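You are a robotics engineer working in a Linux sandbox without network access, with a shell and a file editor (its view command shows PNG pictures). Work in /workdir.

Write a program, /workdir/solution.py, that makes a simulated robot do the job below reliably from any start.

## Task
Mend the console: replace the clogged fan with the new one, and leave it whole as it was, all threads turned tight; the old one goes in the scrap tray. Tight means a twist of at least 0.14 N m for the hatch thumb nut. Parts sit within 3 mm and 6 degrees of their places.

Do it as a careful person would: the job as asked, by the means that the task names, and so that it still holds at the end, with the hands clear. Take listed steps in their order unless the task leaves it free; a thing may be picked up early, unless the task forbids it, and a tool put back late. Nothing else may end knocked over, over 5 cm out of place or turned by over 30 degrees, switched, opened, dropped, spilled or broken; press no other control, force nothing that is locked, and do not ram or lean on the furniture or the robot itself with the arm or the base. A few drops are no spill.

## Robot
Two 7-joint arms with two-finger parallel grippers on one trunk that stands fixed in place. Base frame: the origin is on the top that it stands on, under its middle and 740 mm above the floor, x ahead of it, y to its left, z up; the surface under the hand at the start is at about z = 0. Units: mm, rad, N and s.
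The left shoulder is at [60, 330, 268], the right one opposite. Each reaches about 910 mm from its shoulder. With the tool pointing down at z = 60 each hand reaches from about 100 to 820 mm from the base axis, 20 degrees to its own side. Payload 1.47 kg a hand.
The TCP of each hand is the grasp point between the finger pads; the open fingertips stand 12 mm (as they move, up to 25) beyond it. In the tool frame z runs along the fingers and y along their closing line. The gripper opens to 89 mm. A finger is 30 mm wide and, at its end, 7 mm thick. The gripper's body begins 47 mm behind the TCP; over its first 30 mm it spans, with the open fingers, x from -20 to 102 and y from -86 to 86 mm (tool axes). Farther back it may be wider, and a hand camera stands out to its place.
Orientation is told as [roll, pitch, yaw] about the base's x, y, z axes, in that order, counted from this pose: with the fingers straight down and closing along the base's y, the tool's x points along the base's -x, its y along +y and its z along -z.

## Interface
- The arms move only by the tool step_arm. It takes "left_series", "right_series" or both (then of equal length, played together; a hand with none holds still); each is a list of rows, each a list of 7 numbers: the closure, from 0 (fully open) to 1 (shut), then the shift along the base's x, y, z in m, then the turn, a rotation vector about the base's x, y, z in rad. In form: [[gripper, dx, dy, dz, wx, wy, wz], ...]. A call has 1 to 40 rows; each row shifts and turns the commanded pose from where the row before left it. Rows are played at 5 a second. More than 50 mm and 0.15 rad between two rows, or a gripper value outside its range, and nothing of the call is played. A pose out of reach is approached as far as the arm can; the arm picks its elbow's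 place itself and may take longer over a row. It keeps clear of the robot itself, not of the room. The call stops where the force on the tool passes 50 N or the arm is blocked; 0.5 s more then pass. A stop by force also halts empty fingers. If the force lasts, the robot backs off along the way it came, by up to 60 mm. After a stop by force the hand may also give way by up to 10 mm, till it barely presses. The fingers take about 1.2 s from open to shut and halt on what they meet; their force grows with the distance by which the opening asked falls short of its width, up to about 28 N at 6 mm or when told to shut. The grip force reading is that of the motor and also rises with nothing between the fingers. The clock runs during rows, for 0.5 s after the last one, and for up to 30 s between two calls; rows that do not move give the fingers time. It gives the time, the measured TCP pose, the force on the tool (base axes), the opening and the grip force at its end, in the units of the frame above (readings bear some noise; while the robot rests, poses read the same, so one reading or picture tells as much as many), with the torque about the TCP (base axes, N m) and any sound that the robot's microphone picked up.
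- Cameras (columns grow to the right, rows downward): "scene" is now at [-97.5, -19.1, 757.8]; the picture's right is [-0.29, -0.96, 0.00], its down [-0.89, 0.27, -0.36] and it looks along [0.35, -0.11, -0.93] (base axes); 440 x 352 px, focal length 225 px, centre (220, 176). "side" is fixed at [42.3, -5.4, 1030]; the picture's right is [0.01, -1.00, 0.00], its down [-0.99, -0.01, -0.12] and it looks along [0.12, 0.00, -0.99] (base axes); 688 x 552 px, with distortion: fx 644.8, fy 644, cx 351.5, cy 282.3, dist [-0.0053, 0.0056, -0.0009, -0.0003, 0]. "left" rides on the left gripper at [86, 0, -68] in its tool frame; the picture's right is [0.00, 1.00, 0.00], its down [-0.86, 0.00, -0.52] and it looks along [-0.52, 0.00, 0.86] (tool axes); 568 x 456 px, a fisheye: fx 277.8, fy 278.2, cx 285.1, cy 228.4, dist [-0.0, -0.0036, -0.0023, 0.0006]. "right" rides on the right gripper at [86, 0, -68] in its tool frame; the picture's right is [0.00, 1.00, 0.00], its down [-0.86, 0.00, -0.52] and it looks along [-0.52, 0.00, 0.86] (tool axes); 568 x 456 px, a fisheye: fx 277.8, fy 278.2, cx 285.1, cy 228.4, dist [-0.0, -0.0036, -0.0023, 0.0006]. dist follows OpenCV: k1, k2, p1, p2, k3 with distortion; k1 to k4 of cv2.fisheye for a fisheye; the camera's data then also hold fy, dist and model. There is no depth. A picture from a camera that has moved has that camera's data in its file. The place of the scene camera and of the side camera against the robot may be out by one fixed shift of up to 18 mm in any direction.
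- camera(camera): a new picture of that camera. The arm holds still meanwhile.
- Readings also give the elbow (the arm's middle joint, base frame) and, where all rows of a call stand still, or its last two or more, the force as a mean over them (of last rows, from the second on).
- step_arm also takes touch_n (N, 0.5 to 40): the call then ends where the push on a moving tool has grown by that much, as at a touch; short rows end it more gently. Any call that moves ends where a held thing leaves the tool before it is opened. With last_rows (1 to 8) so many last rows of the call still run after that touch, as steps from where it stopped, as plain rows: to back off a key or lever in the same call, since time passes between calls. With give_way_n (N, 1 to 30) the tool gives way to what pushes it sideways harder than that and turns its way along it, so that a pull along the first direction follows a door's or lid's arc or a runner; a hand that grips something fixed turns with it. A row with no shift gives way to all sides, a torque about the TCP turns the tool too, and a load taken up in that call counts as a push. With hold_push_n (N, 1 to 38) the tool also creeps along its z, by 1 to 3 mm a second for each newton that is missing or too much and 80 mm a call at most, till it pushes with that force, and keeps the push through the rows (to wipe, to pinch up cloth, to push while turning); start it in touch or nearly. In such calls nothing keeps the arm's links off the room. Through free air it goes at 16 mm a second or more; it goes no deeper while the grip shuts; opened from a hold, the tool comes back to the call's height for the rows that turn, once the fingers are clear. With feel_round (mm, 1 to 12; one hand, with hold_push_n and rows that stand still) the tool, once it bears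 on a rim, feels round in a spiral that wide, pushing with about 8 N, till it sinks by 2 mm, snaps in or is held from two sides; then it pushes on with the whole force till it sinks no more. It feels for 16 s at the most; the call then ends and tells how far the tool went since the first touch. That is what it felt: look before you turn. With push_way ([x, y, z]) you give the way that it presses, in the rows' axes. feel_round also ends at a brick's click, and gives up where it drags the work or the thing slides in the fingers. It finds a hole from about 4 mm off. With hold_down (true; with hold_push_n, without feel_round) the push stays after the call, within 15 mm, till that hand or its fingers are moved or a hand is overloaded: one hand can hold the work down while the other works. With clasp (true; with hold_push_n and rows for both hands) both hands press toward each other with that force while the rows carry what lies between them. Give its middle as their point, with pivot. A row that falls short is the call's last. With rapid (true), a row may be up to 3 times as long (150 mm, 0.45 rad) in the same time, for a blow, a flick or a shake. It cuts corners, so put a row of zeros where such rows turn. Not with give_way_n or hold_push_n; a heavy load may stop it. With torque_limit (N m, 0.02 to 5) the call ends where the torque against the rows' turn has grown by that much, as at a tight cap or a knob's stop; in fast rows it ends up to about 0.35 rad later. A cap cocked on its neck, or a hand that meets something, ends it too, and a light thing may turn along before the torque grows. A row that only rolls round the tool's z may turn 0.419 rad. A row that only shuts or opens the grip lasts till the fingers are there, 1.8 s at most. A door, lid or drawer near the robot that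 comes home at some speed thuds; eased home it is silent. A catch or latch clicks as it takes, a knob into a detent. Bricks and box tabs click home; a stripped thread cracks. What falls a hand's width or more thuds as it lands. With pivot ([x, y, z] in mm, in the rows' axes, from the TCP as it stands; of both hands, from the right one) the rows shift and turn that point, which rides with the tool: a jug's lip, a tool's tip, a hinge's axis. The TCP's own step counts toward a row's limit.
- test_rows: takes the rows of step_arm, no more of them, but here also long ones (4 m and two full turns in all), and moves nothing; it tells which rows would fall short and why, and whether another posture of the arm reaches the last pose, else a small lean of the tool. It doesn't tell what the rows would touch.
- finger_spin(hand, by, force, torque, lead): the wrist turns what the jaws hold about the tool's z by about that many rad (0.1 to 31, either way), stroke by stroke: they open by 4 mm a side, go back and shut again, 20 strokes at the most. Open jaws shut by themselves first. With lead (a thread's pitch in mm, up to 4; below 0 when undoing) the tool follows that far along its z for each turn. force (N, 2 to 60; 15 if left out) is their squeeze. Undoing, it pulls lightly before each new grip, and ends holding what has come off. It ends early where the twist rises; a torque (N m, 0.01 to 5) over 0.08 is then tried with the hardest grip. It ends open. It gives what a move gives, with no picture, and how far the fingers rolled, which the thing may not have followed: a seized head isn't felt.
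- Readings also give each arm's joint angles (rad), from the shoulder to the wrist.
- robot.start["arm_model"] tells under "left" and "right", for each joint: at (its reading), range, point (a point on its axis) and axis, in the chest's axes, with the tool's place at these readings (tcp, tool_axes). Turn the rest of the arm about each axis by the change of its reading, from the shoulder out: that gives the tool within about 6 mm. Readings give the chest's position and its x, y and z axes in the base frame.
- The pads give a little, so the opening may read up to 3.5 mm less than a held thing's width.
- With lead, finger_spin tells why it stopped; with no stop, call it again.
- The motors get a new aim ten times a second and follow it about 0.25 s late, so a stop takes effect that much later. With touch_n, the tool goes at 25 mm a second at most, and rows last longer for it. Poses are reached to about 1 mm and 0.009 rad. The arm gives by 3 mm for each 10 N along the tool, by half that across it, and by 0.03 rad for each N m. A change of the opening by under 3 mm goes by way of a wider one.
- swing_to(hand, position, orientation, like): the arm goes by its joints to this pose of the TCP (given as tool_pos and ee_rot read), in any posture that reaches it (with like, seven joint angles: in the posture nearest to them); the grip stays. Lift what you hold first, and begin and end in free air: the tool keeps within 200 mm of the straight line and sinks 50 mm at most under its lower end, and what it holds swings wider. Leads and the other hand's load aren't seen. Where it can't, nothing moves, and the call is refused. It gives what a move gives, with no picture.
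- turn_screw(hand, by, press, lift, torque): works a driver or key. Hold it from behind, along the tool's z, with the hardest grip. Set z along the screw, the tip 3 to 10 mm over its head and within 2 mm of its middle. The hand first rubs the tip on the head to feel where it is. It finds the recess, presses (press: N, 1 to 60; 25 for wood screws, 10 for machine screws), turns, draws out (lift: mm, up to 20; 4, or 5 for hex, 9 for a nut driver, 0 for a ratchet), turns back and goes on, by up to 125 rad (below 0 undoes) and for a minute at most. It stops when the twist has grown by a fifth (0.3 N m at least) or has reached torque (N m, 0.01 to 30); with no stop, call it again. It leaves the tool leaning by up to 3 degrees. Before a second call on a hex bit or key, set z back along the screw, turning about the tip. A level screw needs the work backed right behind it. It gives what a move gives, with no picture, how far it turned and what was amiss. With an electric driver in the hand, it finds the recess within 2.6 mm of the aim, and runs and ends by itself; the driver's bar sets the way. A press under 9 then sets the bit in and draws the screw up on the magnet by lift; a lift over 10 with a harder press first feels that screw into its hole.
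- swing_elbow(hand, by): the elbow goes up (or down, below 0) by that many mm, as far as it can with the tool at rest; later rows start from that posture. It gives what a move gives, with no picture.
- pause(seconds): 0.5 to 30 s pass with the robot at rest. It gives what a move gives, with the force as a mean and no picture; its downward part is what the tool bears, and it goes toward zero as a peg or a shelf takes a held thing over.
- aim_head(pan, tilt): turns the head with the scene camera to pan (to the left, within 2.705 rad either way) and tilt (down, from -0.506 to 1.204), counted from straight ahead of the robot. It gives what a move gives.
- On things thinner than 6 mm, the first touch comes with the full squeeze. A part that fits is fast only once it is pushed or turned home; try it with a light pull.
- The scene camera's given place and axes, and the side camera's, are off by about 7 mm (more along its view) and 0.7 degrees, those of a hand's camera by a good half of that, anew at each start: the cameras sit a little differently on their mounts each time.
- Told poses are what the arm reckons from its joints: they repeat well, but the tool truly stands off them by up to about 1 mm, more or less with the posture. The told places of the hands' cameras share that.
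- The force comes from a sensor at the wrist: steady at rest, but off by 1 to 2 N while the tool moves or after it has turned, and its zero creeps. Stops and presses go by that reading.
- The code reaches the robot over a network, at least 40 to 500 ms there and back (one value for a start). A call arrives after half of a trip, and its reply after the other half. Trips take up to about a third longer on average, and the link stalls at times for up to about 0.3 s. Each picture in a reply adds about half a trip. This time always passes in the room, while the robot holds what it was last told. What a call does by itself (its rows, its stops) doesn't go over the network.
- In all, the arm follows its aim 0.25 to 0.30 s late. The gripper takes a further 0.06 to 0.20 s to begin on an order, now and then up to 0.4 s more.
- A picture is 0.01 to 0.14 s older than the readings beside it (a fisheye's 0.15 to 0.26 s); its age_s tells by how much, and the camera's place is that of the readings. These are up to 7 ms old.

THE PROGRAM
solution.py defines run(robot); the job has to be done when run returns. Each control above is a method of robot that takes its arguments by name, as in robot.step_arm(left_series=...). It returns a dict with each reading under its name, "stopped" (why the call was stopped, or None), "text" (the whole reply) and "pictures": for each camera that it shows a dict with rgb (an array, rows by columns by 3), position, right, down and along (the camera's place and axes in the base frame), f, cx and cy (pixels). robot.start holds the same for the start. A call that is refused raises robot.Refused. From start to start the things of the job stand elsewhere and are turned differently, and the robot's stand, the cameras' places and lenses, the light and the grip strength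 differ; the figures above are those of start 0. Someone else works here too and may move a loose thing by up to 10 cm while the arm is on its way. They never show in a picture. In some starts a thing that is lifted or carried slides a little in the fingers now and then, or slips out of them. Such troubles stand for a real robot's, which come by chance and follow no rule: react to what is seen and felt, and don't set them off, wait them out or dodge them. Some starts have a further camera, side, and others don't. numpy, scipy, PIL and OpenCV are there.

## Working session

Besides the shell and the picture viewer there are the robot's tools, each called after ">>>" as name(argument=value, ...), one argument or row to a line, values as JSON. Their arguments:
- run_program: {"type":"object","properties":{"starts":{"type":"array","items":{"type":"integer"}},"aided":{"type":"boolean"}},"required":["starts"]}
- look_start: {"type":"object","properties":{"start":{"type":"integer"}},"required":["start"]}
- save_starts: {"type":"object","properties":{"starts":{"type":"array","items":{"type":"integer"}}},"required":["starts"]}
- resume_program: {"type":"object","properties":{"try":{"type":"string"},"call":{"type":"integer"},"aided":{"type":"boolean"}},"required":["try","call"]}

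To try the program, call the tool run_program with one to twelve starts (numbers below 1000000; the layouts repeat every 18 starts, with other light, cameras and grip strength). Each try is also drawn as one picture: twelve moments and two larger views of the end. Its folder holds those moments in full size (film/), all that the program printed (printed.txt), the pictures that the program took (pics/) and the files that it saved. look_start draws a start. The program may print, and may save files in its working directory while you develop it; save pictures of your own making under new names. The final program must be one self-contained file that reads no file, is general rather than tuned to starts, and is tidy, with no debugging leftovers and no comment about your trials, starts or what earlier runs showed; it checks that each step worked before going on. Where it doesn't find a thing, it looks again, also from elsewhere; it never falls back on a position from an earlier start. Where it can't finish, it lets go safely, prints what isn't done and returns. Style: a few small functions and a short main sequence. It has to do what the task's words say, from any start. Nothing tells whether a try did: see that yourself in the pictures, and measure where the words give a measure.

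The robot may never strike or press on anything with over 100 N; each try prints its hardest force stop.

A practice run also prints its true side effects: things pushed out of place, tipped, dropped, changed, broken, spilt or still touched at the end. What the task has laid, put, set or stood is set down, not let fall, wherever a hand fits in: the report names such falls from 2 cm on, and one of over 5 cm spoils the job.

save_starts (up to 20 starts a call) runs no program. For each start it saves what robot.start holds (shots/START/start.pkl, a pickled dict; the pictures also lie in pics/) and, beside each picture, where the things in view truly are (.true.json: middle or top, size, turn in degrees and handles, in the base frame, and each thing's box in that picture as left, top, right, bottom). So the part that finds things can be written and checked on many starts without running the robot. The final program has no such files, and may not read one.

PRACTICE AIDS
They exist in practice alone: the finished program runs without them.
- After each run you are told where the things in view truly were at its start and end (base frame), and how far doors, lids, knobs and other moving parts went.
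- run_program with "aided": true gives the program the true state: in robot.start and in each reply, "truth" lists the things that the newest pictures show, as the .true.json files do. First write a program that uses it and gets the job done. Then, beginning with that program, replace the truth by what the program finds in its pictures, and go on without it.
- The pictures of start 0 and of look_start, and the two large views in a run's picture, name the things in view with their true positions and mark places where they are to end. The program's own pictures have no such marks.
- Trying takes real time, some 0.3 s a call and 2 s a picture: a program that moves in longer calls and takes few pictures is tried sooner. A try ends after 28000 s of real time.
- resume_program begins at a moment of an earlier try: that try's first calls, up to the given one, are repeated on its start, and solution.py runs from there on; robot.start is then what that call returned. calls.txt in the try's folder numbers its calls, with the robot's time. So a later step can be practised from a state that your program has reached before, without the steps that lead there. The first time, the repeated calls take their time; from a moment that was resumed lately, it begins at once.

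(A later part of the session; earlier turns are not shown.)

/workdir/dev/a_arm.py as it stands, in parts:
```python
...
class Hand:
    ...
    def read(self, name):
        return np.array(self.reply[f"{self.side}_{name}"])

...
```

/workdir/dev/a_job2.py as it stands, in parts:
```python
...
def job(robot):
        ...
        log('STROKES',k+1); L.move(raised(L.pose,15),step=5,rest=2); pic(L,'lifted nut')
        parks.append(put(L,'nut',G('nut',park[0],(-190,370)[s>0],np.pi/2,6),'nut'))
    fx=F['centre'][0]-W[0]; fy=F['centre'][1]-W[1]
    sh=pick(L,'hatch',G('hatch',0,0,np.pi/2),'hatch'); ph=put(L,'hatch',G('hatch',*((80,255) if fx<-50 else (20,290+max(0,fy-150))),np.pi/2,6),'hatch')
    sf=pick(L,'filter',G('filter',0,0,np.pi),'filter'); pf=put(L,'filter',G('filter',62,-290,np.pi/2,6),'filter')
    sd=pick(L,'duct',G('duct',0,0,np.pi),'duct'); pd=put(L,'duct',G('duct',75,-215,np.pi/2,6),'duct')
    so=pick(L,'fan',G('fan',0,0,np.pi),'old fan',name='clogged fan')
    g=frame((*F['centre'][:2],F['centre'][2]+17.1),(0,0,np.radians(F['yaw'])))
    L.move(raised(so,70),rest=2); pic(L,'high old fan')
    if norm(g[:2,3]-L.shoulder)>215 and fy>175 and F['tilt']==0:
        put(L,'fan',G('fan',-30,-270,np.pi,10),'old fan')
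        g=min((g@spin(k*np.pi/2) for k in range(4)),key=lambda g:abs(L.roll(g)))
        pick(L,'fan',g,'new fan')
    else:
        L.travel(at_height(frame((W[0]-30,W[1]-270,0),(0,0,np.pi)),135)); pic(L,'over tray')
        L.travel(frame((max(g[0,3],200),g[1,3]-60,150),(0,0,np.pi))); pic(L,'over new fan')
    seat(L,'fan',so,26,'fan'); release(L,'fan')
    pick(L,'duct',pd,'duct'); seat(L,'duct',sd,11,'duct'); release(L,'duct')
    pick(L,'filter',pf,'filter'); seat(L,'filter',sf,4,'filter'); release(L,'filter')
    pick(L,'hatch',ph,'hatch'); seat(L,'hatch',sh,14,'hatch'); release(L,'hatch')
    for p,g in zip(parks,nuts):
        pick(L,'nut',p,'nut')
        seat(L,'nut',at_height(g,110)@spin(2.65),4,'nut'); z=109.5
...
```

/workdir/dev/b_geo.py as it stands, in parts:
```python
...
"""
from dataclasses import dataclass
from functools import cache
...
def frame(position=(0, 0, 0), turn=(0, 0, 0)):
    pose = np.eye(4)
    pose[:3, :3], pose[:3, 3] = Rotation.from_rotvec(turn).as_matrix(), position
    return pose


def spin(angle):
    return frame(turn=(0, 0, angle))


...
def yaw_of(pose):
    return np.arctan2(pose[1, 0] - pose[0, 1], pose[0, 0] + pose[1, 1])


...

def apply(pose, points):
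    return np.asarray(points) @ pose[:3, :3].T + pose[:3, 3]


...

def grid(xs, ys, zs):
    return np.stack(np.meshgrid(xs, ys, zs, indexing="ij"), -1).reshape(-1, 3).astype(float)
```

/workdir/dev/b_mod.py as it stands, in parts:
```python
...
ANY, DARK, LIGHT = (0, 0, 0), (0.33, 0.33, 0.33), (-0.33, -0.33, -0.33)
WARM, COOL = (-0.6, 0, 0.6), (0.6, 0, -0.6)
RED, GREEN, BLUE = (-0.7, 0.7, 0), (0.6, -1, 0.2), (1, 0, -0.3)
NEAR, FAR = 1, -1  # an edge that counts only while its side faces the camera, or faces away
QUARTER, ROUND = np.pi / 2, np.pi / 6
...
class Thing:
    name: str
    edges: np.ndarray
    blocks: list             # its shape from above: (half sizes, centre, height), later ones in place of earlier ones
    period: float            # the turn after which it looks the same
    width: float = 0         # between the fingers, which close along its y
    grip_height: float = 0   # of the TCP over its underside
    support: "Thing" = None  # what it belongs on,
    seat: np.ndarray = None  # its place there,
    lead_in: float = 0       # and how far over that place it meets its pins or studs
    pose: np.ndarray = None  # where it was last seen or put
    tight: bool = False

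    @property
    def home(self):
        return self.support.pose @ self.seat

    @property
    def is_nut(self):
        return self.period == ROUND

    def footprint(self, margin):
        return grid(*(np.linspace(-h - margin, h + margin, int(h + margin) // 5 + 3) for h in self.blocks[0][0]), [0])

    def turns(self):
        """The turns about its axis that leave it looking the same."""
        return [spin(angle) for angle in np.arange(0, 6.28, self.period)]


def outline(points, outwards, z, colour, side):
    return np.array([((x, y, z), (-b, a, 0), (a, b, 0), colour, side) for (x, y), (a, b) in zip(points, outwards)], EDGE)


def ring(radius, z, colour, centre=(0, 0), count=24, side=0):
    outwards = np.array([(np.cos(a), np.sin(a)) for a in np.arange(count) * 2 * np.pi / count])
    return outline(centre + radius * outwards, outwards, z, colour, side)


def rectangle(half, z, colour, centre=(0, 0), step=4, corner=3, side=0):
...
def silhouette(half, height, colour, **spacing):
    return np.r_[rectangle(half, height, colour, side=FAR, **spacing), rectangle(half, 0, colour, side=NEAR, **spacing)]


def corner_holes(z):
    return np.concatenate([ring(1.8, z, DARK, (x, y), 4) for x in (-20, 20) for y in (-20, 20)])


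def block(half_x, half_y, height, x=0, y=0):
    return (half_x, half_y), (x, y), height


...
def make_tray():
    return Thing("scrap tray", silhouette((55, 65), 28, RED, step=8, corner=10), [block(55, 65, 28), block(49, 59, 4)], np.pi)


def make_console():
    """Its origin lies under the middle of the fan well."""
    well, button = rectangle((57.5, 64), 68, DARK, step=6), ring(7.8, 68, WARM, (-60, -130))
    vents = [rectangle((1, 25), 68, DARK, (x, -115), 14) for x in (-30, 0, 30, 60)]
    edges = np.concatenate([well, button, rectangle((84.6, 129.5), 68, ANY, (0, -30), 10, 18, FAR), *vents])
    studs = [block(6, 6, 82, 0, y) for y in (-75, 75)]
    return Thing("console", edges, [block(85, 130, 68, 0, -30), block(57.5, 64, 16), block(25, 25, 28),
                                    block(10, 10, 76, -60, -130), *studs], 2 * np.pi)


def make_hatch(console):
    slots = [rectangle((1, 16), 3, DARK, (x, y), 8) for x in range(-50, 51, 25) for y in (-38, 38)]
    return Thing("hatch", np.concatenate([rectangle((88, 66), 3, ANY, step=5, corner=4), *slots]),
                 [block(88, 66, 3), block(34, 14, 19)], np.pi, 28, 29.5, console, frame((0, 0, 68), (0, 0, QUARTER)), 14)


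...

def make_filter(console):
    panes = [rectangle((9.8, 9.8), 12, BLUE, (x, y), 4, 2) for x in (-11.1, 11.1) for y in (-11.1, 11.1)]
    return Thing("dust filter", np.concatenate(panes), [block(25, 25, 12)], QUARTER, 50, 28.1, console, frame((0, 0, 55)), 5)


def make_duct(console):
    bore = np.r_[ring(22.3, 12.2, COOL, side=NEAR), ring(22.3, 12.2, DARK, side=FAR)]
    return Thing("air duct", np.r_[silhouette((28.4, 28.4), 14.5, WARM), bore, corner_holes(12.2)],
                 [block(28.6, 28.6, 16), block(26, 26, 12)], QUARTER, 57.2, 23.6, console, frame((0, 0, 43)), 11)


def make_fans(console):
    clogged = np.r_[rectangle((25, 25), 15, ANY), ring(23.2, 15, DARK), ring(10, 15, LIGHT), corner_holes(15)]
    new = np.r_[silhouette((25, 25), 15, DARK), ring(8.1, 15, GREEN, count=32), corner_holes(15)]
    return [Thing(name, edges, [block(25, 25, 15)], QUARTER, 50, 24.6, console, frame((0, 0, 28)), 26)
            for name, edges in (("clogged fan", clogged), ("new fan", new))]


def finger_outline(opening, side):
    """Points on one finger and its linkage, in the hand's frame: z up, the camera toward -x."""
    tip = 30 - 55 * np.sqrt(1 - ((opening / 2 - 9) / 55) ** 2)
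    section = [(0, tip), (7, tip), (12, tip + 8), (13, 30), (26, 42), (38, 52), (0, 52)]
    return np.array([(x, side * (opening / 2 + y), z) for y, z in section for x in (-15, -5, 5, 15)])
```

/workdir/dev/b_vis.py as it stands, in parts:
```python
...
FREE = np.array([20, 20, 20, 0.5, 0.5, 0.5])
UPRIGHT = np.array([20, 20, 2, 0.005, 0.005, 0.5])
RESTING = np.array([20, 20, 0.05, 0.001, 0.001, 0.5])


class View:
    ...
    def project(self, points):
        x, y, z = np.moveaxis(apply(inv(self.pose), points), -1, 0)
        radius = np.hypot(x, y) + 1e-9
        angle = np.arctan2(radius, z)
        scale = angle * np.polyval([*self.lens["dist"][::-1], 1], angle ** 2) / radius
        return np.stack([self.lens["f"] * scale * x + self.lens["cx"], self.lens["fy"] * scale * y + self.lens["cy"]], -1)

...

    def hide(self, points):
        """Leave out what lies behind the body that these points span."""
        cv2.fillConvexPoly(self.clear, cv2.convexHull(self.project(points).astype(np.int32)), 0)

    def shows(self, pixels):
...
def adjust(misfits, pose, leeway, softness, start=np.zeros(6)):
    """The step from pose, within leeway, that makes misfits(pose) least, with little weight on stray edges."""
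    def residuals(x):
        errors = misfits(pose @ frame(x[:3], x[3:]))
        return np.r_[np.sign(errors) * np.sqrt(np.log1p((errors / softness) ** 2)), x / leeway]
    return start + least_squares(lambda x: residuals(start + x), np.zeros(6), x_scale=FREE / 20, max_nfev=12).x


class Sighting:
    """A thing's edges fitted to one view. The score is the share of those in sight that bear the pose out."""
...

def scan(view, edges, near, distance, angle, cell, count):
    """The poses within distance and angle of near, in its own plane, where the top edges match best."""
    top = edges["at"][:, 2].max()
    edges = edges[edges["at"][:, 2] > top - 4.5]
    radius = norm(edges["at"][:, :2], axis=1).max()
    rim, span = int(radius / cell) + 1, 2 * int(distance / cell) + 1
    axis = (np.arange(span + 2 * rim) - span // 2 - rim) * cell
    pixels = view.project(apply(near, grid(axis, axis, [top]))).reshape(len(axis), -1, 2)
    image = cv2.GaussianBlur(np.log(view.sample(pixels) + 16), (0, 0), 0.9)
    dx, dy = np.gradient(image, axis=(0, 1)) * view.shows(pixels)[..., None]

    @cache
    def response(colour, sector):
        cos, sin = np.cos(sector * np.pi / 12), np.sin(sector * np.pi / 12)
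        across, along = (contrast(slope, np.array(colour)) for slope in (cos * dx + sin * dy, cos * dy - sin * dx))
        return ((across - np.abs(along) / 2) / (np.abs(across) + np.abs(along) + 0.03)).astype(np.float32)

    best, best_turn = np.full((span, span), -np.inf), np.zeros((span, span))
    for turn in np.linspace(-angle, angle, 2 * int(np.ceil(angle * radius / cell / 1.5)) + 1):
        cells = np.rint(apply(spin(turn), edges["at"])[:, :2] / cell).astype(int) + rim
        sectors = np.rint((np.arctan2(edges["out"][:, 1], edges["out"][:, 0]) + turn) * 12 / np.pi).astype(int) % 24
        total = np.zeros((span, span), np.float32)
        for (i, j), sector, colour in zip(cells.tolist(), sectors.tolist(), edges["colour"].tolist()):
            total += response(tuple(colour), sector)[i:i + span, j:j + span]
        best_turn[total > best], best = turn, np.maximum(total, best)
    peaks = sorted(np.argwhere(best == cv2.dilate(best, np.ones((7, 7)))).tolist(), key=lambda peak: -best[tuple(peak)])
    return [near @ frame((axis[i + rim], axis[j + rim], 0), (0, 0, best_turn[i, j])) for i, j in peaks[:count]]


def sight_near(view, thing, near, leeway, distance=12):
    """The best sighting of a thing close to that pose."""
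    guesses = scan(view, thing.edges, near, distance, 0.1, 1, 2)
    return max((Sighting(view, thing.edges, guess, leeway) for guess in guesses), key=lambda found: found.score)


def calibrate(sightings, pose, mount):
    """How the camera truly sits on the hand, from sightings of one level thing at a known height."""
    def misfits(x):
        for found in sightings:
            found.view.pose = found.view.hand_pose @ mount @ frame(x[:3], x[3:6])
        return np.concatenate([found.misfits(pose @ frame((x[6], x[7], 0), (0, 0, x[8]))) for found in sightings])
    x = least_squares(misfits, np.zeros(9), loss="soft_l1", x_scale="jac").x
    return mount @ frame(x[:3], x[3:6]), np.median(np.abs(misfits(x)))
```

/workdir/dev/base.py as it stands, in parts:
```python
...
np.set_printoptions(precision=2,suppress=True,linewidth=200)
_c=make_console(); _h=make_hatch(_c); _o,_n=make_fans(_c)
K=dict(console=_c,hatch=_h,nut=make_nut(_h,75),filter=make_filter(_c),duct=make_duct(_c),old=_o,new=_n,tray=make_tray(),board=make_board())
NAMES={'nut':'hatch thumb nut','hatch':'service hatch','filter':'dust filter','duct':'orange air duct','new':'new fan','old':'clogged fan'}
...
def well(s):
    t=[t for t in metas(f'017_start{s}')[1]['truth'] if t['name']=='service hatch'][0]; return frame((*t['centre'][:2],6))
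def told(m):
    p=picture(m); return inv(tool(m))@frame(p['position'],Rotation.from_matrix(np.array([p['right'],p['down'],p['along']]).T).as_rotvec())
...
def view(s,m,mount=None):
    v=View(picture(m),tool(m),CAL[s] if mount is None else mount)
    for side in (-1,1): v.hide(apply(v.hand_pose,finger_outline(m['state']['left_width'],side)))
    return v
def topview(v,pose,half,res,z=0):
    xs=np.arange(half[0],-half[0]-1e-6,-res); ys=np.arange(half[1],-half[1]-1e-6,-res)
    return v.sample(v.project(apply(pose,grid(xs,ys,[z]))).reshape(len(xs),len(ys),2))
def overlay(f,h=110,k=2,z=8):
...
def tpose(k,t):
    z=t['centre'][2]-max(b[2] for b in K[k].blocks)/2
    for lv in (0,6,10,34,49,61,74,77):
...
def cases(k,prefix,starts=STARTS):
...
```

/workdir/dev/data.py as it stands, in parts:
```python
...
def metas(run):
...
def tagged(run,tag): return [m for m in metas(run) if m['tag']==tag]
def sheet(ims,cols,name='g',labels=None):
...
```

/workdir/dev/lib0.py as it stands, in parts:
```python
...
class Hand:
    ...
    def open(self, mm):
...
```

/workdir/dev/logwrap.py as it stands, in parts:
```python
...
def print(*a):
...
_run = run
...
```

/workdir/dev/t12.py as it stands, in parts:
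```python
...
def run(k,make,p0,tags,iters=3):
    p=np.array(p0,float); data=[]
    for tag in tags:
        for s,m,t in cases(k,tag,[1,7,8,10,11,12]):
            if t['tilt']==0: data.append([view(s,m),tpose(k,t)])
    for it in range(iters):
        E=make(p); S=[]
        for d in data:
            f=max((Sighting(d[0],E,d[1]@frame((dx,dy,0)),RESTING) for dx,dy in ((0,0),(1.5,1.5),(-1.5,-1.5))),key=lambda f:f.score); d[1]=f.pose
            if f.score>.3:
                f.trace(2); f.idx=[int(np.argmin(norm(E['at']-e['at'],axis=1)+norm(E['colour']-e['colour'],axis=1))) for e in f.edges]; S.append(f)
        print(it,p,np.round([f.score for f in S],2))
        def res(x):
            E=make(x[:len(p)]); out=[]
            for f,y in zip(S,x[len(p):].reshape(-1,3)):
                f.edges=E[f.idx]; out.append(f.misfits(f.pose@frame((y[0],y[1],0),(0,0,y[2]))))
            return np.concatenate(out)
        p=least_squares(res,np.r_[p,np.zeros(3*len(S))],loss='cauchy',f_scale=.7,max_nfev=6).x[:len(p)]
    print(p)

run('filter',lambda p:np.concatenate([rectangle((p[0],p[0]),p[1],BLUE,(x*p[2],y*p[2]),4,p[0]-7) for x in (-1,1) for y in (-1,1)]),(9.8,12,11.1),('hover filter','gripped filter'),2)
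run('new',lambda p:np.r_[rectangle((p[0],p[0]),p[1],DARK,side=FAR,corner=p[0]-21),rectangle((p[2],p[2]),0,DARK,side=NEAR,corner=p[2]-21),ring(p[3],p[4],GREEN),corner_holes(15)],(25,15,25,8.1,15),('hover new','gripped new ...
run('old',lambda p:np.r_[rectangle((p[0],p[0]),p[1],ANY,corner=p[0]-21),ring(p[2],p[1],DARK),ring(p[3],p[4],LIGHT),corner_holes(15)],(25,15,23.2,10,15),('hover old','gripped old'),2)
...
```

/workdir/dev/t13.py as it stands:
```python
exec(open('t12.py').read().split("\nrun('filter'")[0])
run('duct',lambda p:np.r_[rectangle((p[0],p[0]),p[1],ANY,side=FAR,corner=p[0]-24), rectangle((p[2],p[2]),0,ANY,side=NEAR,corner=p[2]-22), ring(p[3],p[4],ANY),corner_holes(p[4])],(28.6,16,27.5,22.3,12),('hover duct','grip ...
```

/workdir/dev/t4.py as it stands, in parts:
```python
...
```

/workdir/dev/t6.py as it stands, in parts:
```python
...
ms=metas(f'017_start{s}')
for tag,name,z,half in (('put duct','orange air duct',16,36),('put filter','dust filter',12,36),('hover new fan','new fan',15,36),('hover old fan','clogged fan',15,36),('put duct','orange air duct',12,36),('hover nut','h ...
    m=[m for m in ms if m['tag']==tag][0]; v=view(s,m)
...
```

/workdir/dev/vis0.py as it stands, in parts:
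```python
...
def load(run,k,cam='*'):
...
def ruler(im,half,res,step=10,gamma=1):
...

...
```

```bash
cd /workdir; cat dev/a_exp4.py; ls runs; grep -h -E "finger_spin" runs/*/log.txt | cut -c1-420 | tail -24
```

```text
def run(robot):
    L=Hand(robot,'left'); L.closure=1
    def note():
        r=robot.camera(camera='left')
        y={t['name']:t['yaw'] for t in r['truth'] if t['name']!='hatch thumb nut' or t['centre'][1]>100 and t['centre'][2]>50}
        log('N hand %.1f nut %s hatch %s console %s'%(np.degrees(L.read('ee_rot')[2]),y.get('hatch thumb nut'),y.get('service hatch'),y.get('game console')),'T',L.read('ft_torque'),'F',L.read('contact_force'),L.read('width'),L.read('grasp_force'))
    note()
    L.play([[1,0,0,0,0,0,-0.1]]*5+L.still(3)); note()
    for i in range(16):
        L.play([[1,0,0,0,0,0,-0.05]]+L.still(4)); note()
    for i in range(2):
        L.command('pause',seconds=1) if 0 else L.play(L.still(5)); note()
    L.set_opening(32); note(); L.play([[L.closure,0,0,0,0,0,0.3]]*4); note()
    for t in (0.2,0.3):
        L.command('finger_spin',by=2,lead=1,torque=t,force=28); note()
    L.set_opening(0); note()
    for i in range(10):
        L.play([[1,0,0,0,0,0,0.03]]+L.still(4)); note()
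002_start0
003_start0
004_start0
005_start0
006_start0
007_start0
008_start0
009_start0
010_start0
011_start0
011_start1
011_start2
012_start0
012_start9
013_start0
014_start0
015_start0
016_start0
017_start1
017_start10
017_start11
017_start12
017_start13
017_start2
017_start3
017_start4
017_start5
017_start6
017_start7
017_start8
018_start10
#34 l finger_spin {'by': -31, 'lead': -1, 'force': 15} t=112.3 p=[236.8,119.9,105.9] r=[-0.005,-0.007,-0.52] F=[0.0,0.2,2.6] T=[-0.02,0.01,0.01] w=32.4 q3=0.9 q7=2.9 | fingers rolled: -16.057 / strokes: 6
#35 l finger_spin {'by': -31, 'lead': -1, 'force': 15} t=184.2 p=[236.2,120.0,108.0] r=[0.007,-0.01,-0.522] F=[0.4,0.6,2.3] T=[-0.1,0.06,0.01] w=32.4 q3=0.9 q7=2.9 | fingers rolled: -15.708 / strokes: 6
#36 l finger_spin {'by': -31, 'lead': -1, 'force': 15} t=214.2 p=[236.4,119.4,113.5] r=[0.007,-0.012,-0.523] F=[0.2,0.4,1.9] T=[-0.04,0.03,0.01] w=21.2 q3=0.9 q7=2.9 | fingers rolled: -6.283 / strokes: 3 / stopped: it has come off its thread and is still held
#58 l finger_spin {'by': -31, 'lead': -1, 'force': 15} t=307.2 p=[236.8,-30.2,105.5] r=[0.01,0.004,-1.641] F=[0.2,0.3,0.4] T=[-0.04,0.03,0.0] w=32.4 q3=0.6 q7=2.6 | fingers rolled: -15.184 / strokes: 6
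#59 l finger_spin {'by': -31, 'lead': -1, 'force': 15} t=377.8 p=[236.9,-30.3,107.5] r=[-0.002,0.007,-1.644] F=[-0.2,0.4,0.4] T=[-0.05,-0.03,0.0] w=33.1 q3=0.6 q7=2.6 | fingers rolled: -15.708 / strokes: 6
#60 l finger_spin {'by': -31, 'lead': -1, 'force': 15} t=420.6 p=[236.5,-29.5,113.2] r=[-0.007,0.0,-1.644] F=[0.1,0.2,-0.1] T=[-0.01,0.02,0.01] w=21.2 q3=0.6 q7=2.6 | fingers rolled: -9.425 / strokes: 4 / stopped: it has come off its thread and is still held
#32 l finger_spin {'by': -31, 'lead': -1, 'force': 15} t=121.1 p=[286.9,70.0,105.8] r=[-0.005,-0.007,-0.499] F=[0.1,0.9,-1.7] T=[-0.16,0.01,0.0] w=32.4 q3=1.1 q7=3.0 | fingers rolled: -16.057 / strokes: 6
#33 l finger_spin {'by': -31, 'lead': -1, 'force': 15} t=195.1 p=[286.8,69.7,108.1] r=[0.007,-0.005,-0.495] F=[-0.1,0.7,-2.0] T=[-0.12,-0.01,0.01] w=32.4 q3=1.1 q7=3.1 | fingers rolled: -15.708 / strokes: 6
#34 l finger_spin {'by': -31, 'lead': -1, 'force': 15} t=226.1 p=[287.2,69.5,113.4] r=[0.003,-0.009,-0.492] F=[0.0,1.1,-2.2] T=[-0.18,0.01,0.01] w=21.2 q3=1.2 q7=3.0 | fingers rolled: -6.283 / strokes: 3 / stopped: it has come off its thread and is still held
#57 l finger_spin {'by': -31, 'lead': -1, 'force': 15} t=331.7 p=[287.6,-80.0,105.7] r=[-0.009,0.004,-1.6] F=[0.0,0.2,-0.3] T=[-0.03,0.01,0.0] w=32.8 q3=0.3 q7=2.6 | fingers rolled: -15.184 / strokes: 6
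#58 l finger_spin {'by': -31, 'lead': -1, 'force': 15} t=406.3 p=[287.2,-80.8,108.4] r=[0.0,-0.012,-1.6] F=[0.2,0.0,-0.3] T=[-0.02,0.03,0.0] w=32.8 q3=0.3 q7=2.6 | fingers rolled: -15.708 / strokes: 6
#59 l finger_spin {'by': -31, 'lead': -1, 'force': 15} t=451.3 p=[287.8,-78.6,114.9] r=[0.009,-0.007,-1.602] F=[0.1,0.2,-0.3] T=[-0.03,0.01,-0.01] w=22.0 q3=0.3 q7=2.6 | fingers rolled: -9.425 / strokes: 4 / stopped: it has come off its thread and is still held
#44 l finger_spin {'by': 2, 'lead': 1, 'torque': 0.2, 'force': 28} t=718.4 p=[237.4,120.1,103.7] r=[0.002,0.0,-1.667] F=[-0.1,0.1,0.4] T=[0.0,-0.02,0.0] w=33.3 q237=-0.7,0.9,1.8 e=-108,296,512 | fingers rolled: 0.017 / strokes: 2 / stopped: the twist at the wrist rose to the torque asked for
#46 l finger_spin {'by': 2, 'lead': 1, 'torque': 0.3, 'force': 28} t=731.9 p=[237.5,120.4,103.2] r=[0.0,0.0,-1.867] F=[-0.7,0.3,0.1] T=[-0.05,-0.1,0.0] w=32.5 q237=-0.7,0.9,1.6 e=-100,303,517 | fingers rolled: 0.017 / strokes: 2 / stopped: the twist at the wrist rose to the torque asked for
```

```bash
cd /workdir; python3 - <<'E'
import json,glob,numpy as np
for s in range(18):
    fs=glob.glob(f'shots/{s}/pics/*.true.json')
    T={}
    for f in fs:
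        d=json.load(open(f))
        for t in (d if isinstance(d,list) else d.get('things',[])): T.setdefault(t['name'],t)
    h=T.get('service hatch'); n=T.get('new fan')
    if h and n:
        c=np.array(h['centre'][:2]); 
        print(s,'W',c,h['yaw'],'nut r %.0f'%np.hypot(c[0]-60,c[1]+75-330),'fan',n['centre'],n['yaw'],n['tilt'],'r %.0f'%np.hypot(n['centre'][0]-60,n['centre'][1]-330),'rel',np.array(n['centre'][:2])-c, [(k,v['centre'][:2]) for k,v in T.items() if k in('mug','insulating tape','console leaflet')])
    else: print(s,list(T))
E
```

```text
0 W [237.  45.] -90.0 nut r 275 fan [123.0, 210.0, 11.0] -8.0 7 r 136 rel [-114.  165.] [('console leaflet', [524.0, 101.0]), ('insulating tape', [610.0, -260.0])]
1 W [287.  95.] -90.0 nut r 278 fan [182.0, 248.0, 12.0] 160.0 8 r 147 rel [-105.  153.] [('console leaflet', [571.0, 190.0]), ('insulating tape', [660.0, -210.0]), ('mug', [630.0, -350.0])]
2 W [287.  -5.] -90.0 nut r 345 fan [215.0, 225.0, 14.0] -34.0 0 r 187 rel [-72. 230.] [('console leaflet', [570.0, -13.0]), ('mug', [630.0, -450.0]), ('insulating tape', [660.0, -310.0])]
3 W [237.  45.] -90.0 nut r 275 fan [65.0, 197.0, 8.0] -161.0 0 r 133 rel [-172.  152.] [('console leaflet', [537.0, 7.0]), ('insulating tape', [610.0, -260.0])]
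4 W [287.  45.] -90.0 nut r 309 fan [222.0, 192.0, 14.0] -61.0 0 r 213 rel [-65. 147.] [('console leaflet', [583.0, 130.0])]
5 W [287.  -5.] -90.0 nut r 345 fan [259.0, 246.0, 14.0] -171.0 0 r 216 rel [-28. 251.] [('console leaflet', [555.0, -43.0]), ('insulating tape', [660.0, -310.0]), ('mug', [630.0, -450.0])]
6 W [287. 145.] -90.0 nut r 252 fan [356.0, 287.0, 14.0] 179.0 0 r 299 rel [ 69. 142.] [('console leaflet', [575.0, 104.0]), ('insulating tape', [660.0, -160.0]), ('mug', [630.0, -300.0])]
7 W [287.  -5.] -90.0 nut r 345 fan [199.0, 243.0, 14.0] -121.0 0 r 164 rel [-88. 248.] [('console leaflet', [577.0, 131.0])]
8 W [287.  45.] -90.0 nut r 309 fan [274.0, 227.0, 14.0] -45.0 0 r 237 rel [-13. 182.] [('console leaflet', [622.0, 98.0]), ('insulating tape', [660.0, -260.0]), ('mug', [630.0, -400.0])]
9 W [287.  -5.] -90.0 nut r 345 fan [182.0, 228.0, 12.0] -177.0 10 r 159 rel [-105.  233.] [('console leaflet', [579.0, 27.0])]
10 W [237.  45.] -90.0 nut r 275 fan [262.0, 239.0, 14.0] -97.0 0 r 222 rel [ 25. 194.] [('console leaflet', [537.0, 82.0])]
11 W [237.  45.] -90.0 nut r 275 fan [191.0, 273.0, 14.0] 124.0 0 r 143 rel [-46. 228.] [('console leaflet', [537.0, 55.0]), ('insulating tape', [610.0, -260.0]), ('mug', [580.0, -400.0])]
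12 W [287.  95.] -90.0 nut r 278 fan [305.0, 318.0, 14.0] 70.0 0 r 245 rel [ 18. 223.] [('console leaflet', [597.0, 118.0]), ('insulating tape', [660.0, -210.0])]
13 W [287.  -5.] -90.0 nut r 345 fan [270.0, 218.0, 14.0] -13.0 0 r 238 rel [-17. 223.] [('console leaflet', [565.0, 87.0]), ('insulating tape', [660.0, -310.0]), ('mug', [630.0, -450.0])]
14 W [237.  45.] -90.0 nut r 275 fan [210.0, 262.0, 14.0] -3.0 0 r 165 rel [-27. 217.] [('console leaflet', [509.0, 36.0]), ('insulating tape', [610.0, -260.0])]
15 W [237.  45.] -90.0 nut r 275 fan [147.0, 224.0, 14.0] 177.0 0 r 137 rel [-90. 179.] [('console leaflet', [540.0, 169.0]), ('insulating tape', [610.0, -260.0])]
16 W [237.  45.] -90.0 nut r 275 fan [282.0, 195.0, 14.0] -112.0 0 r 260 rel [ 45. 150.] [('console leaflet', [541.0, 32.0]), ('insulating tape', [610.0, -260.0]), ('mug', [580.0, -400.0])]
17 W [237.  45.] -90.0 nut r 275 fan [252.0, 189.0, 14.0] 17.0 0 r 238 rel [ 15. 144.] [('console leaflet', [533.0, 147.0]), ('insulating tape', [610.0, -260.0]), ('mug', [580.0, -400.0])]
```

```bash
cd /workdir/dev; python3 - <<'E'
s=open('b_mod.py').read()
a=s.index('def make_filter'); b=s.index('def finger_outline')
s=s[:a]+'''def make_filter(console):
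    panes = [rectangle((9.8, 9.8), 12.4, BLUE, (x, y), 4, 2) for x in (-11, 11) for y in (-11, 11)]
    return Thing("dust filter", np.concatenate(panes), [block(25, 25, 12)], QUARTER, 50, 28.1, console, frame((0, 0, 55)), 5)


def make_duct(console):
    edges = np.r_[silhouette((28.5, 28.5), 15.8, ANY), ring(22.3, 12, ANY), corner_holes(12)]
    return Thing("air duct", edges, [block(28.6, 28.6, 16), block(26, 26, 12)], QUARTER, 57.2, 23.6, console, frame((0, 0, 43)), 11)


def make_clogged_fan(tray):
    edges = np.r_[rectangle((25.1, 25.1), 15, ANY), ring(23.3, 15, DARK), ring(10, 14.5, LIGHT), corner_holes(15)]
    return Thing("clogged fan", edges, [block(25, 25, 15)], QUARTER, 50, 24.6, tray, frame((0, 0, 4)), 50)


def make_new_fan(console):
    edges = np.r_[silhouette((24.9, 24.9), 14.9, DARK), ring(8.25, 14.5, GREEN, count=32), corner_holes(15)]
    return Thing("new fan", edges, [block(25, 25, 15)], QUARTER, 50, 24.6, console, frame((0, 0, 28)), 26)


'''+s[b:]
s=s.replace("WARM, COOL = (-0.6, 0, 0.6), (0.6, 0, -0.6)\nRED, GREEN, BLUE = (-0.7, 0.7, 0), (0.6, -1, 0.2), (1, 0, -0.3)","WARM, RED, GREEN, BLUE = (-0.6, 0, 0.6), (-0.7, 0.7, 0), (0.6, -1, 0.2), (1, 0, -0.3)")
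s=s.replace("rectangle((88, 66), 3, ANY","rectangle((88, 65.8), 3, ANY")
s=s.replace("for x in (-15, -5, 5, 15)])","for x in np.linspace(-16, 16, 7)])")
s=s.replace('''    def footprint(self, margin):
        return grid(*(np.linspace(-h - margin, h + margin, int(h + margin) // 5 + 3) for h in self.blocks[0][0]), [0])

''','''    @property
    def half(self):
        return np.array(self.blocks[0][0])

    @property
    def corners(self):
        boxes = [grid((x - a, x + a), (y - b, y + b), (0, height)) for (a, b), (x, y), height in self.blocks]
        return apply(self.pose, np.concatenate(boxes))

    def heights(self, points):
        """How high it reaches under these points."""
        local = apply(inv(level(self.pose)), points)[:, :2]
        heights = np.full(len(points), -np.inf)
        for half, centre, height in self.blocks:
            inside = (np.abs(local - centre) < half).all(1)
            heights[inside] = self.pose[2, 3] + height + local[inside] @ (inv(level(self.pose)) @ self.pose)[2, :2]
        return heights

''')
s=s.replace("    studs = [block(6, 6, 82, 0, y) for y in (-75, 75)]\n","    studs = [block(5, 5, 82, 0, y) for y in (-75, 75)]\n    pins = [block(4, 4, 54, x, -x) for x in (-20, 20)]\n").replace("*studs], 2 * np.pi)","*studs, *pins], 2 * np.pi)")
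open('b_mod.py','w').write(s)

s=open('b_geo.py').read()
s=s.replace("from dataclasses","from copy import copy\nfrom dataclasses")
s=s.replace('''def apply(''','''def level(pose):
    return frame(pose[:3, 3], (0, 0, yaw_of(pose)))


def distance(one, other):
    return norm((one - other)[:3, 3])


def apply(''')
s=s.replace('''def grid(xs, ys, zs):
    return np.stack(np.meshgrid(xs, ys, zs, indexing="ij"), -1).reshape(-1, 3).astype(float)
''','''def grid(xs, ys, zs):
    return np.stack(np.meshgrid(xs, ys, zs, indexing="ij"), -1).reshape(-1, 3).astype(float)


def patch(half):
    """Points all over a rectangle round the origin."""
    return grid(*(np.linspace(-h, h, int(h / 4) + 2) for h in half), [0])
''')
open('b_geo.py','w').write(s)

s=open('b_vis.py').read()
s=s.replace("UPRIGHT = np.array([20, 20, 2, 0.005, 0.005, 0.5])","UPRIGHT = np.array([20, 20, 5, 0.002, 0.002, 0.5])")
s=s.replace("RESTING = np.array([20, 20, 0.05, 0.001, 0.001, 0.5])","RESTING = np.array([20, 20, 0.05, 0.001, 0.001, 0.5])\nGRIPPED = np.array([5, 0.3, 0.05, 0.005, 0.005, 0.01])")
s=s.replace('''    def hide(self, points):
        """Leave out what lies behind the body that these points span."""
        cv2.fillConvexPoly(self.clear, cv2.convexHull(self.project(points).astype(np.int32)), 0)
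''','''    def without(self, bodies):
        """This view less what lies behind these bodies, each given by its corners."""
        view = copy(self)
        view.clear = self.clear.copy()
        for corners in bodies:
            cv2.fillConvexPoly(view.clear, cv2.convexHull(self.project(corners).astype(np.int32)), 0)
        return view
''')
a=s.index('def scan('); b=s.index('def calibrate')
body=s[a:b].replace('distance','span_mm')
body=body[:body.index('def sight_near')].replace('span_mm','extent')
body+='''def best_of(sightings):
    return max(sightings, key=lambda found: found.score)


def sight_near(view, thing, near, leeway):
    """The best sighting of a thing close to that pose."""
    return best_of(Sighting(view, thing.edges, guess, leeway) for guess in scan(view, thing.edges, near, 12, 0.1, 1, 2))


def sight_anywhere(view, thing, z, leeway):
    """The likeliest sightings of a thing at about that height, all over the view."""
    middle = frame((*view.hand_pose[:2, 3], z), (0, 0, yaw_of(thing.pose)))
    extent, cell = 1.3 * (view.pose[2, 3] - z), max(1.5, norm(thing.half) / 40)
    guesses = scan(view, thing.edges, middle, extent, thing.period / 2, cell, 3)
    return [sight_near(view, thing, guess, leeway) for guess in guesses]


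def merge(sightings, leeway):
    """The pose that suits sightings from different sides, or None if they don't agree."""
    def misfits(pose):
        return np.concatenate([found.misfits(pose) for found in sightings])
    pose = sightings[-1].pose
    for softness in (8, 1):
        step = adjust(misfits, pose, leeway, softness)
        pose = pose @ frame(step[:3], step[3:])
    return pose if all(np.median(np.abs(found.misfits(pose)[found.strength > 0])) < 0.9 for found in sightings) else None


'''
s=s[:a]+body+s[b:]
open('b_vis.py','w').write(s)
s=open('base.py').read()
s=s.replace("_o,_n=make_fans(_c)","_t=make_tray(); _o=make_clogged_fan(_t); _n=make_new_fan(_c)").replace("tray=make_tray()","tray=_t")
s=s.replace('''    for side in (-1,1): v.hide(apply(v.hand_pose,finger_outline(m['state']['left_width'],side)))
    return v''','''    return v.without(apply(v.hand_pose,finger_outline(m['state']['left_width'],side)) for side in (-1,1))''')
open('base.py','w').write(s)
E
python3 t4.py | cut -c1-150 | tail -3
cat > t14.py <<'E'
from base import *
# fixtures from survey views; two-view merges
for s in (1,2,3,4,5,6,7,8,10,11,12,13):
    ms=metas(f'017_start{s}'); W=well(s); sv=[m for m in ms if m['tag']=='survey']; out=f'{s}'
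    T={t['name']:t for m in sv for t in m['truth']}
    for k,z,lee,true,m in (('hatch',74,FREE,(0,0),sv[1]),('board',0,RESTING,(25,15),sv[1]),('tray',6,RESTING,(-30,-270),sv[1]),('new',6,FREE,np.array(T['new fan']['centre'][:2])-W[:2,3],sv[0])):
        th=K[k]; th.pose=frame(); t0=time.time(); v=view(s,m,told(m) if k=='hatch' else None)
        F=sorted(sight_anywhere(v,th,z,lee),key=lambda f:-f.score); f=F[0]
        other=max([g.score for g in F if distance(g.pose,f.pose)>15]+[0])
        out+=f" | {k} {f.pose[:2,3]-W[:2,3]-true} {f.score:.2f}/{other:.2f} {time.time()-t0:.1f}s"
    v=view(s,sv[1]); out+=' | con %.2f %.2f'%tuple(Sighting(v,K['console'].edges,W@spin(a),RESTING).score for a in (0,np.pi))
    print(out)
E
python3 t14.py
```

```text
11 [0.96 0.98 0.98 0.98 0.98] mount [-4.59 -1.52 -5.54] [-7.6   4.05  2.51] hatch [ 0.71 -0.1 ] res 0.15 0.8s
12 [0.96 0.98 0.98 0.99 0.99] mount [1.92 1.43 3.71] [-1.8   3.34  8.3 ] hatch [-0.32 -0.24] res 0.11 0.8s
13 [0.96 0.98 0.97 0.98 0.98] mount [-1.22 -1.94  1.59] [-0.74  9.06 -3.31] hatch [-0.44 -0.27] res 0.16 0.7s
1 | hatch [ 2.1  -0.52] 0.99/0.41 1.5s | board [-0.18  1.2 ] 0.58/0.44 1.7s | tray [-1.19  1.6 ] 0.50/0.26 1.3s | new [-0.34  1.02] 0.85/0.48 2.9s | con 0.53 0.17
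2 | hatch [-5.14 -5.09] 0.98/0.44 1.2s | board [-1.1   0.76] 0.58/0.43 1.5s | tray [-0.72 -2.49] 0.52/0.31 1.1s | new [-2.97 -0.39] 0.92/0.67 2.9s | con 0.52 0.13
3 | hatch [-3.53  1.14] 0.98/0.45 1.3s | board [ 0.13 -0.63] 0.58/0.42 1.5s | tray [-1.57 -2.67] 0.50/0.29 1.3s | new [-4.74 -0.36] 0.73/0.60 3.2s | con 0.56 0.22
4 | hatch [4.12 2.65] 0.98/0.48 1.4s | board [-0.5   1.39] 0.50/0.37 1.5s | tray [1.18 2.9 ] 0.50/0.27 1.0s | new [-3.43 -0.14] 0.88/0.66 2.6s | con 0.52 0.17
5 | hatch [ 2.25 -0.27] 0.98/0.44 1.1s | board [-0.06  0.95] 0.63/0.45 1.4s | tray [-0.66 -1.9 ] 0.67/0.46 1.1s | new [-1.53  0.94] 0.96/0.68 2.8s | con 0.52 0.14
6 | hatch [-1.57 -0.51] 0.98/0.54 1.2s | board [-0.86  2.08] 0.58/0.41 1.4s | tray [ 0.63 -0.63] 0.50/0.21 1.1s | new [-1.22  1.19] 0.95/0.51 2.8s | con 0.48 0.17
7 | hatch [-0.83  0.48] 0.98/0.44 1.2s | board [-0.31  0.56] 0.57/0.39 1.4s | tray [1.06 2.67] 0.50/0.25 1.1s | new [-4.15  0.8 ] 0.86/0.58 2.8s | con 0.47 0.16
8 | hatch [ 0.59 -0.99] 0.98/0.50 1.2s | board [ 0.25 -0.75] 0.54/0.46 1.5s | tray [1.86 1.03] 0.50/0.23 1.1s | new [-2.94  1.27] 0.95/0.63 2.8s | con 0.47 0.20
10 | hatch [-0.74  3.16] 0.98/0.48 1.2s | board [-0.2   0.61] 0.64/0.45 1.4s | tray [1.58 1.73] 0.50/0.00 1.1s | new [-2.05  0.68] 0.91/0.65 2.7s | con 0.54 0.21
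11 | hatch [-2.06 -3.65] 0.98/0.46 1.2s | board [ 0.88 -0.74] 0.63/0.49 1.4s | tray [-1.3  -2.63] 0.50/0.29 1.1s | new [-3.17  1.04] 0.83/0.65 2.7s | con 0.60 0.21
12 | hatch [2.21 2.76] 0.99/0.48 1.2s | board [-0.31  0.81] 0.67/0.48 1.5s | tray [-2.15 -1.66] 0.50/0.30 1.1s | new [-0.74  0.42] 0.96/0.50 3.0s | con 0.52 0.14
13 | hatch [-1.72  1.12] 0.98/0.44 1.3s | board [-0.09 -0.81] 0.56/0.46 1.4s | tray [ 0.29 -3.21] 0.50/0.28 1.1s | new [-1.72  0.38] 0.93/0.66 2.9s | con 0.52 0.17
```

```bash
cd /workdir/dev; cat > t15.py <<'E'
from base import *
from vis0 import ruler
ims=[];L=[]
for s in (2,5,10):
    ms=metas(f'017_start{s}'); W=well(s); sv=[m for m in ms if m['tag']=='survey']
    th=K['new']; th.pose=frame(); v=view(s,sv[0]); F=sorted(sight_anywhere(v,th,6,FREE),key=lambda f:-f.score)
    f=[g for g in F if distance(g.pose,F[0].pose)>15][0]; ims.append(overlay(f,67,3)[:400,:400]); L.append(f'{f.score:.2f} {len(f.edges)} {f.pose[:3,3]}')
s=10; m=tagged('017_start10','before put old fan')[0]; m=tagged('017_start10','put old fan')[0]; v=view(s,m)
T=well(s)@frame((-30,-270,0))
for z in (28,4): ims.append(ruler(topview(v,T,(80,80),0.4,z),(80,80),0.4,gamma=.7)[:400,:400,::-1]); L.append('')
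v=view(s,tagged('017_start10','survey')[2]); ims.append(ruler(topview(v,T,(80,80),0.4,28),(80,80),0.4,gamma=.7)[:400,:400,::-1])
sheet(ims,3,labels=L)
E
python3 t15.py
```

```text
(no output)
```

View /workdir/pics/g.png

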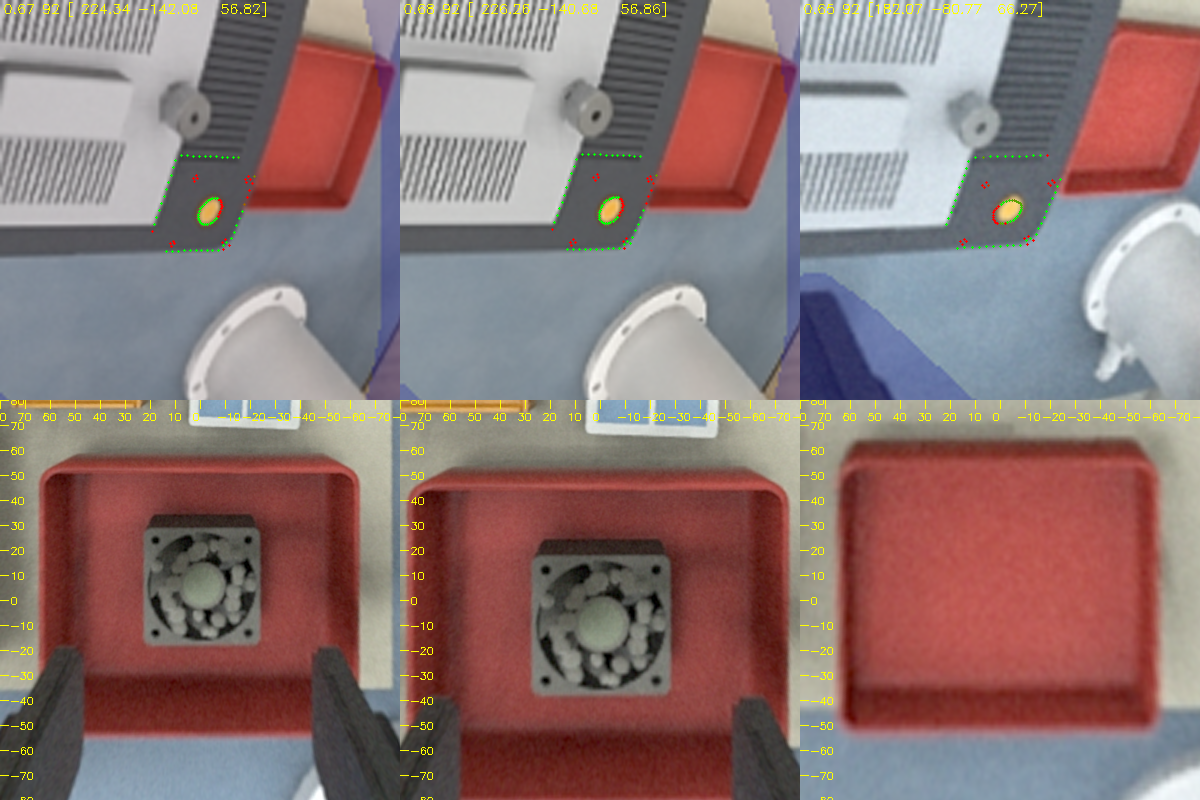

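```bash
cd /workdir/dev; sed -i 's/(0.6, -1, 0.2)/(1, -1, 0)/; s/silhouette((55, 65), 28, RED, step=8, corner=10), \[block(55, 65, 28), block(49, 59, 4)\]/silhouette((53, 63), 28, RED, step=8, corner=10), [block(54, 64, 28), block(48, 58, 4)]/' b_mod.py
cat > t16.py <<'E'
from base import *
src=open('t12.py').read().split("\nrun('filter'")[0].replace("""    for tag in tags:
        for s,m,t in cases(k,tag,[1,7,8,10,11,12]):
            if t['tilt']==0: data.append([view(s,m),tpose(k,t)])""","""    for tag in tags:
        for s in [1,7,8,10,11,12]:
            for m in tagged(f'017_start{s}',tag)[-2:]: data.append([view(s,m),well(s)@k])""")
exec(src)
run(frame((-30,-270,0)),lambda p:np.r_[rectangle((p[0],p[1]),p[2],RED,side=FAR,step=8,corner=14),rectangle((p[3],p[4]),0,RED,side=NEAR,step=8,corner=14)],(53,63,28,53,63),('survey','put old fan','over tray','put filter'),2)
run(frame((25,15,-6)),lambda p:silhouette((p[0],p[1]),p[2],WARM,step=12,corner=6),(120,380,6),('survey',),2)
run(frame(),lambda p:np.concatenate([rectangle((p[0],p[1]),68,DARK,step=6,corner=4),ring(p[2],p[3],WARM,(-60,-130)),rectangle((p[4],p[5]),p[6],ANY,(0,-30),10,20,FAR)]+[rectangle((p[7],p[8]),68,DARK,(x,-115),14) for x in (-30,0,30,60)]),(57.5,64,7.8,68,84.6,129.5,68,1,25),('hover duct','hover filter','seated duct','gripped duct','high old fan'),2)
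E
python3 t16.py 2>&1 | cut -c1-330
```

```text
0 [53. 63. 28. 53. 63.] [1.   0.8  1.   0.78 1.   0.78 1.   0.78 1.   0.78 1.   0.89 0.68 0.74 0.47 0.57 0.5  0.52 0.96 0.83 0.92 0.87 0.95 0.74]
Traceback (most recent call last):
  File "/workdir/dev/t16.py", line 8, in <module>
    run(frame((-30,-270,0)),lambda p:np.r_[rectangle((p[0],p[1]),p[2],RED,side=FAR,step=8,corner=14),rectangle((p[3],p[4]),0,RED,side=NEAR,step=8,corner=14)],(53,63,28,53,63),('survey','put old fan','over tray','put filter'),2)
    ~~~^^^^^^^^^^^^^^^^^^^^^^^^^^^^^^^^^^^^^^^^^^^^^^^^^^^^^^^^^^^^^^^^^^^^^^^^^^^^^^^^^^^^^^^^^^^^^^^^^^^^^^^^^^^^^^^^^^^^^^^^^^^^^^^^^^^^^^^^^^^^^^^^^^^^^^^^^^^^^^^^^^^^^^^^^^^^^^^^^^^^^^^^^^^^^^^^^^^^^^^^^^^^^^^^^^^^^^^^^^^^
  File "<string>", line 22, in run
  File "<string>", line 20, in res
IndexError: index 90 is out of bounds for axis 0 with size 90
```

```bash
cd /workdir/dev; python3 - <<'E'
s=open('t16.py').read()
s=s.replace("exec(src)","""exec(src)
_r=rectangle
def rectangle(half,z,colour,centre=(0,0),step=4,corner=3,side=0):
    ref=np.array([min((1,25,53,57.5,63.5,84.6,120,129.5,380),key=lambda r:abs(r-h)) for h in half])
    e=_r(ref,z,colour,centre,step,corner,side); e['at'][:,:2]+=e['out'][:,:2]*(np.array(half)-ref); return e""")
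open('t16.py','w').write(s)
E
python3 t16.py 2>&1 | cut -c1-330
```

```text
0 [53. 63. 28. 53. 63.] [1.   0.8  1.   0.78 1.   0.78 1.   0.78 1.   0.78 1.   0.89 0.68 0.69 0.47 0.57 0.49 0.53 0.95 0.83 0.93 0.86 0.95 0.74]
Traceback (most recent call last):
  File "/workdir/dev/t16.py", line 12, in <module>
    run(frame((-30,-270,0)),lambda p:np.r_[rectangle((p[0],p[1]),p[2],RED,side=FAR,step=8,corner=14),rectangle((p[3],p[4]),0,RED,side=NEAR,step=8,corner=14)],(53,63,28,53,63),('survey','put old fan','over tray','put filter'),2)
    ~~~^^^^^^^^^^^^^^^^^^^^^^^^^^^^^^^^^^^^^^^^^^^^^^^^^^^^^^^^^^^^^^^^^^^^^^^^^^^^^^^^^^^^^^^^^^^^^^^^^^^^^^^^^^^^^^^^^^^^^^^^^^^^^^^^^^^^^^^^^^^^^^^^^^^^^^^^^^^^^^^^^^^^^^^^^^^^^^^^^^^^^^^^^^^^^^^^^^^^^^^^^^^^^^^^^^^^^^^^^^^^
  File "<string>", line 22, in run
  File "<string>", line 20, in res
IndexError: index 90 is out of bounds for axis 0 with size 90
```

```bash
cd /workdir/dev; python3 - <<'E'
s=open('t16.py').read()
a=s.index("_r=rectangle"); b=s.index("run(frame((-30")
s=s[:a]+'''_run=run
def run(k,make,p0,tags,it):
    p0=np.array(p0,float)+1e-3; E0=make(p0); J=[(make(p0+1e-4*d)['at']-E0['at'])/1e-4 for d in np.eye(len(p0))]
    def lin(p): E=E0.copy(); E['at']+=np.tensordot(p-p0,J,1); return E
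    _run(k,lin,p0,tags,it)
'''+s[b:]
open('t16.py','w').write(s)
E
python3 t16.py 2>&1 | cut -c1-300 | tail -12
```

```text
0 [53. 63. 28. 53. 63.] [1.   0.8  1.   0.78 1.   0.78 1.   0.78 1.   0.78 1.   0.89 0.69 0.79 0.47 0.57 0.5  0.52 0.96 0.83 0.92 0.88 0.95 0.72]
1 [31.01 64.85 27.36 76.26 62.6 ] [0.38 0.47 0.43 0.4  0.38 0.45 0.43 0.48 0.41 0.47 0.45 0.48 0.51 0.46 0.55 0.47 0.33 0.65 0.34 0.31 0.34 0.31 0.31]
[29.41 65.07 26.45 78.9  62.48]
0 [120. 380.   6.] [0.58 0.52 0.6  0.54 0.55 0.53 0.63 0.61 0.64 0.63 0.69 0.61]
1 [120.31 381.28   3.46] [0.55 0.51 0.58 0.53 0.51 0.51 0.6  0.6  0.61 0.62 0.66 0.59]
[121.69 385.72  -0.79]
0 [ 57.5  64.    7.8  68.   84.6 129.5  68.    1.   25. ] [0.82 0.81 0.47 0.8  0.44 0.81 0.66 0.85 0.87 0.56 0.82 0.75 0.38 0.81 0.83 0.65 0.83 0.86 0.55 0.82 0.8  0.79 0.84 0.81 0.88 0.87 0.88 0.92 0.94 0.87 0.93 0.73 0.65 0.67 0.73 0.75 0.79]
1 [ 57.66  63.74   6.92  67.44  84.77 129.68  67.94   1.04  25.24] [0.9  0.9  0.47 0.89 0.43 0.9  0.66 0.89 0.9  0.56 0.88 0.86 0.37 0.88 0.89 0.66 0.89 0.9  0.54 0.9  0.88 0.88 0.89 0.9  0.9  0.95 0.93 0.96 0.96 0.98 0.99 0.81 0.79 0.76 0.8  0.81 0.83]
[ 57.67  63.73   6.78  67.31  84.78 129.67  67.97   1.04  13.52]
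```

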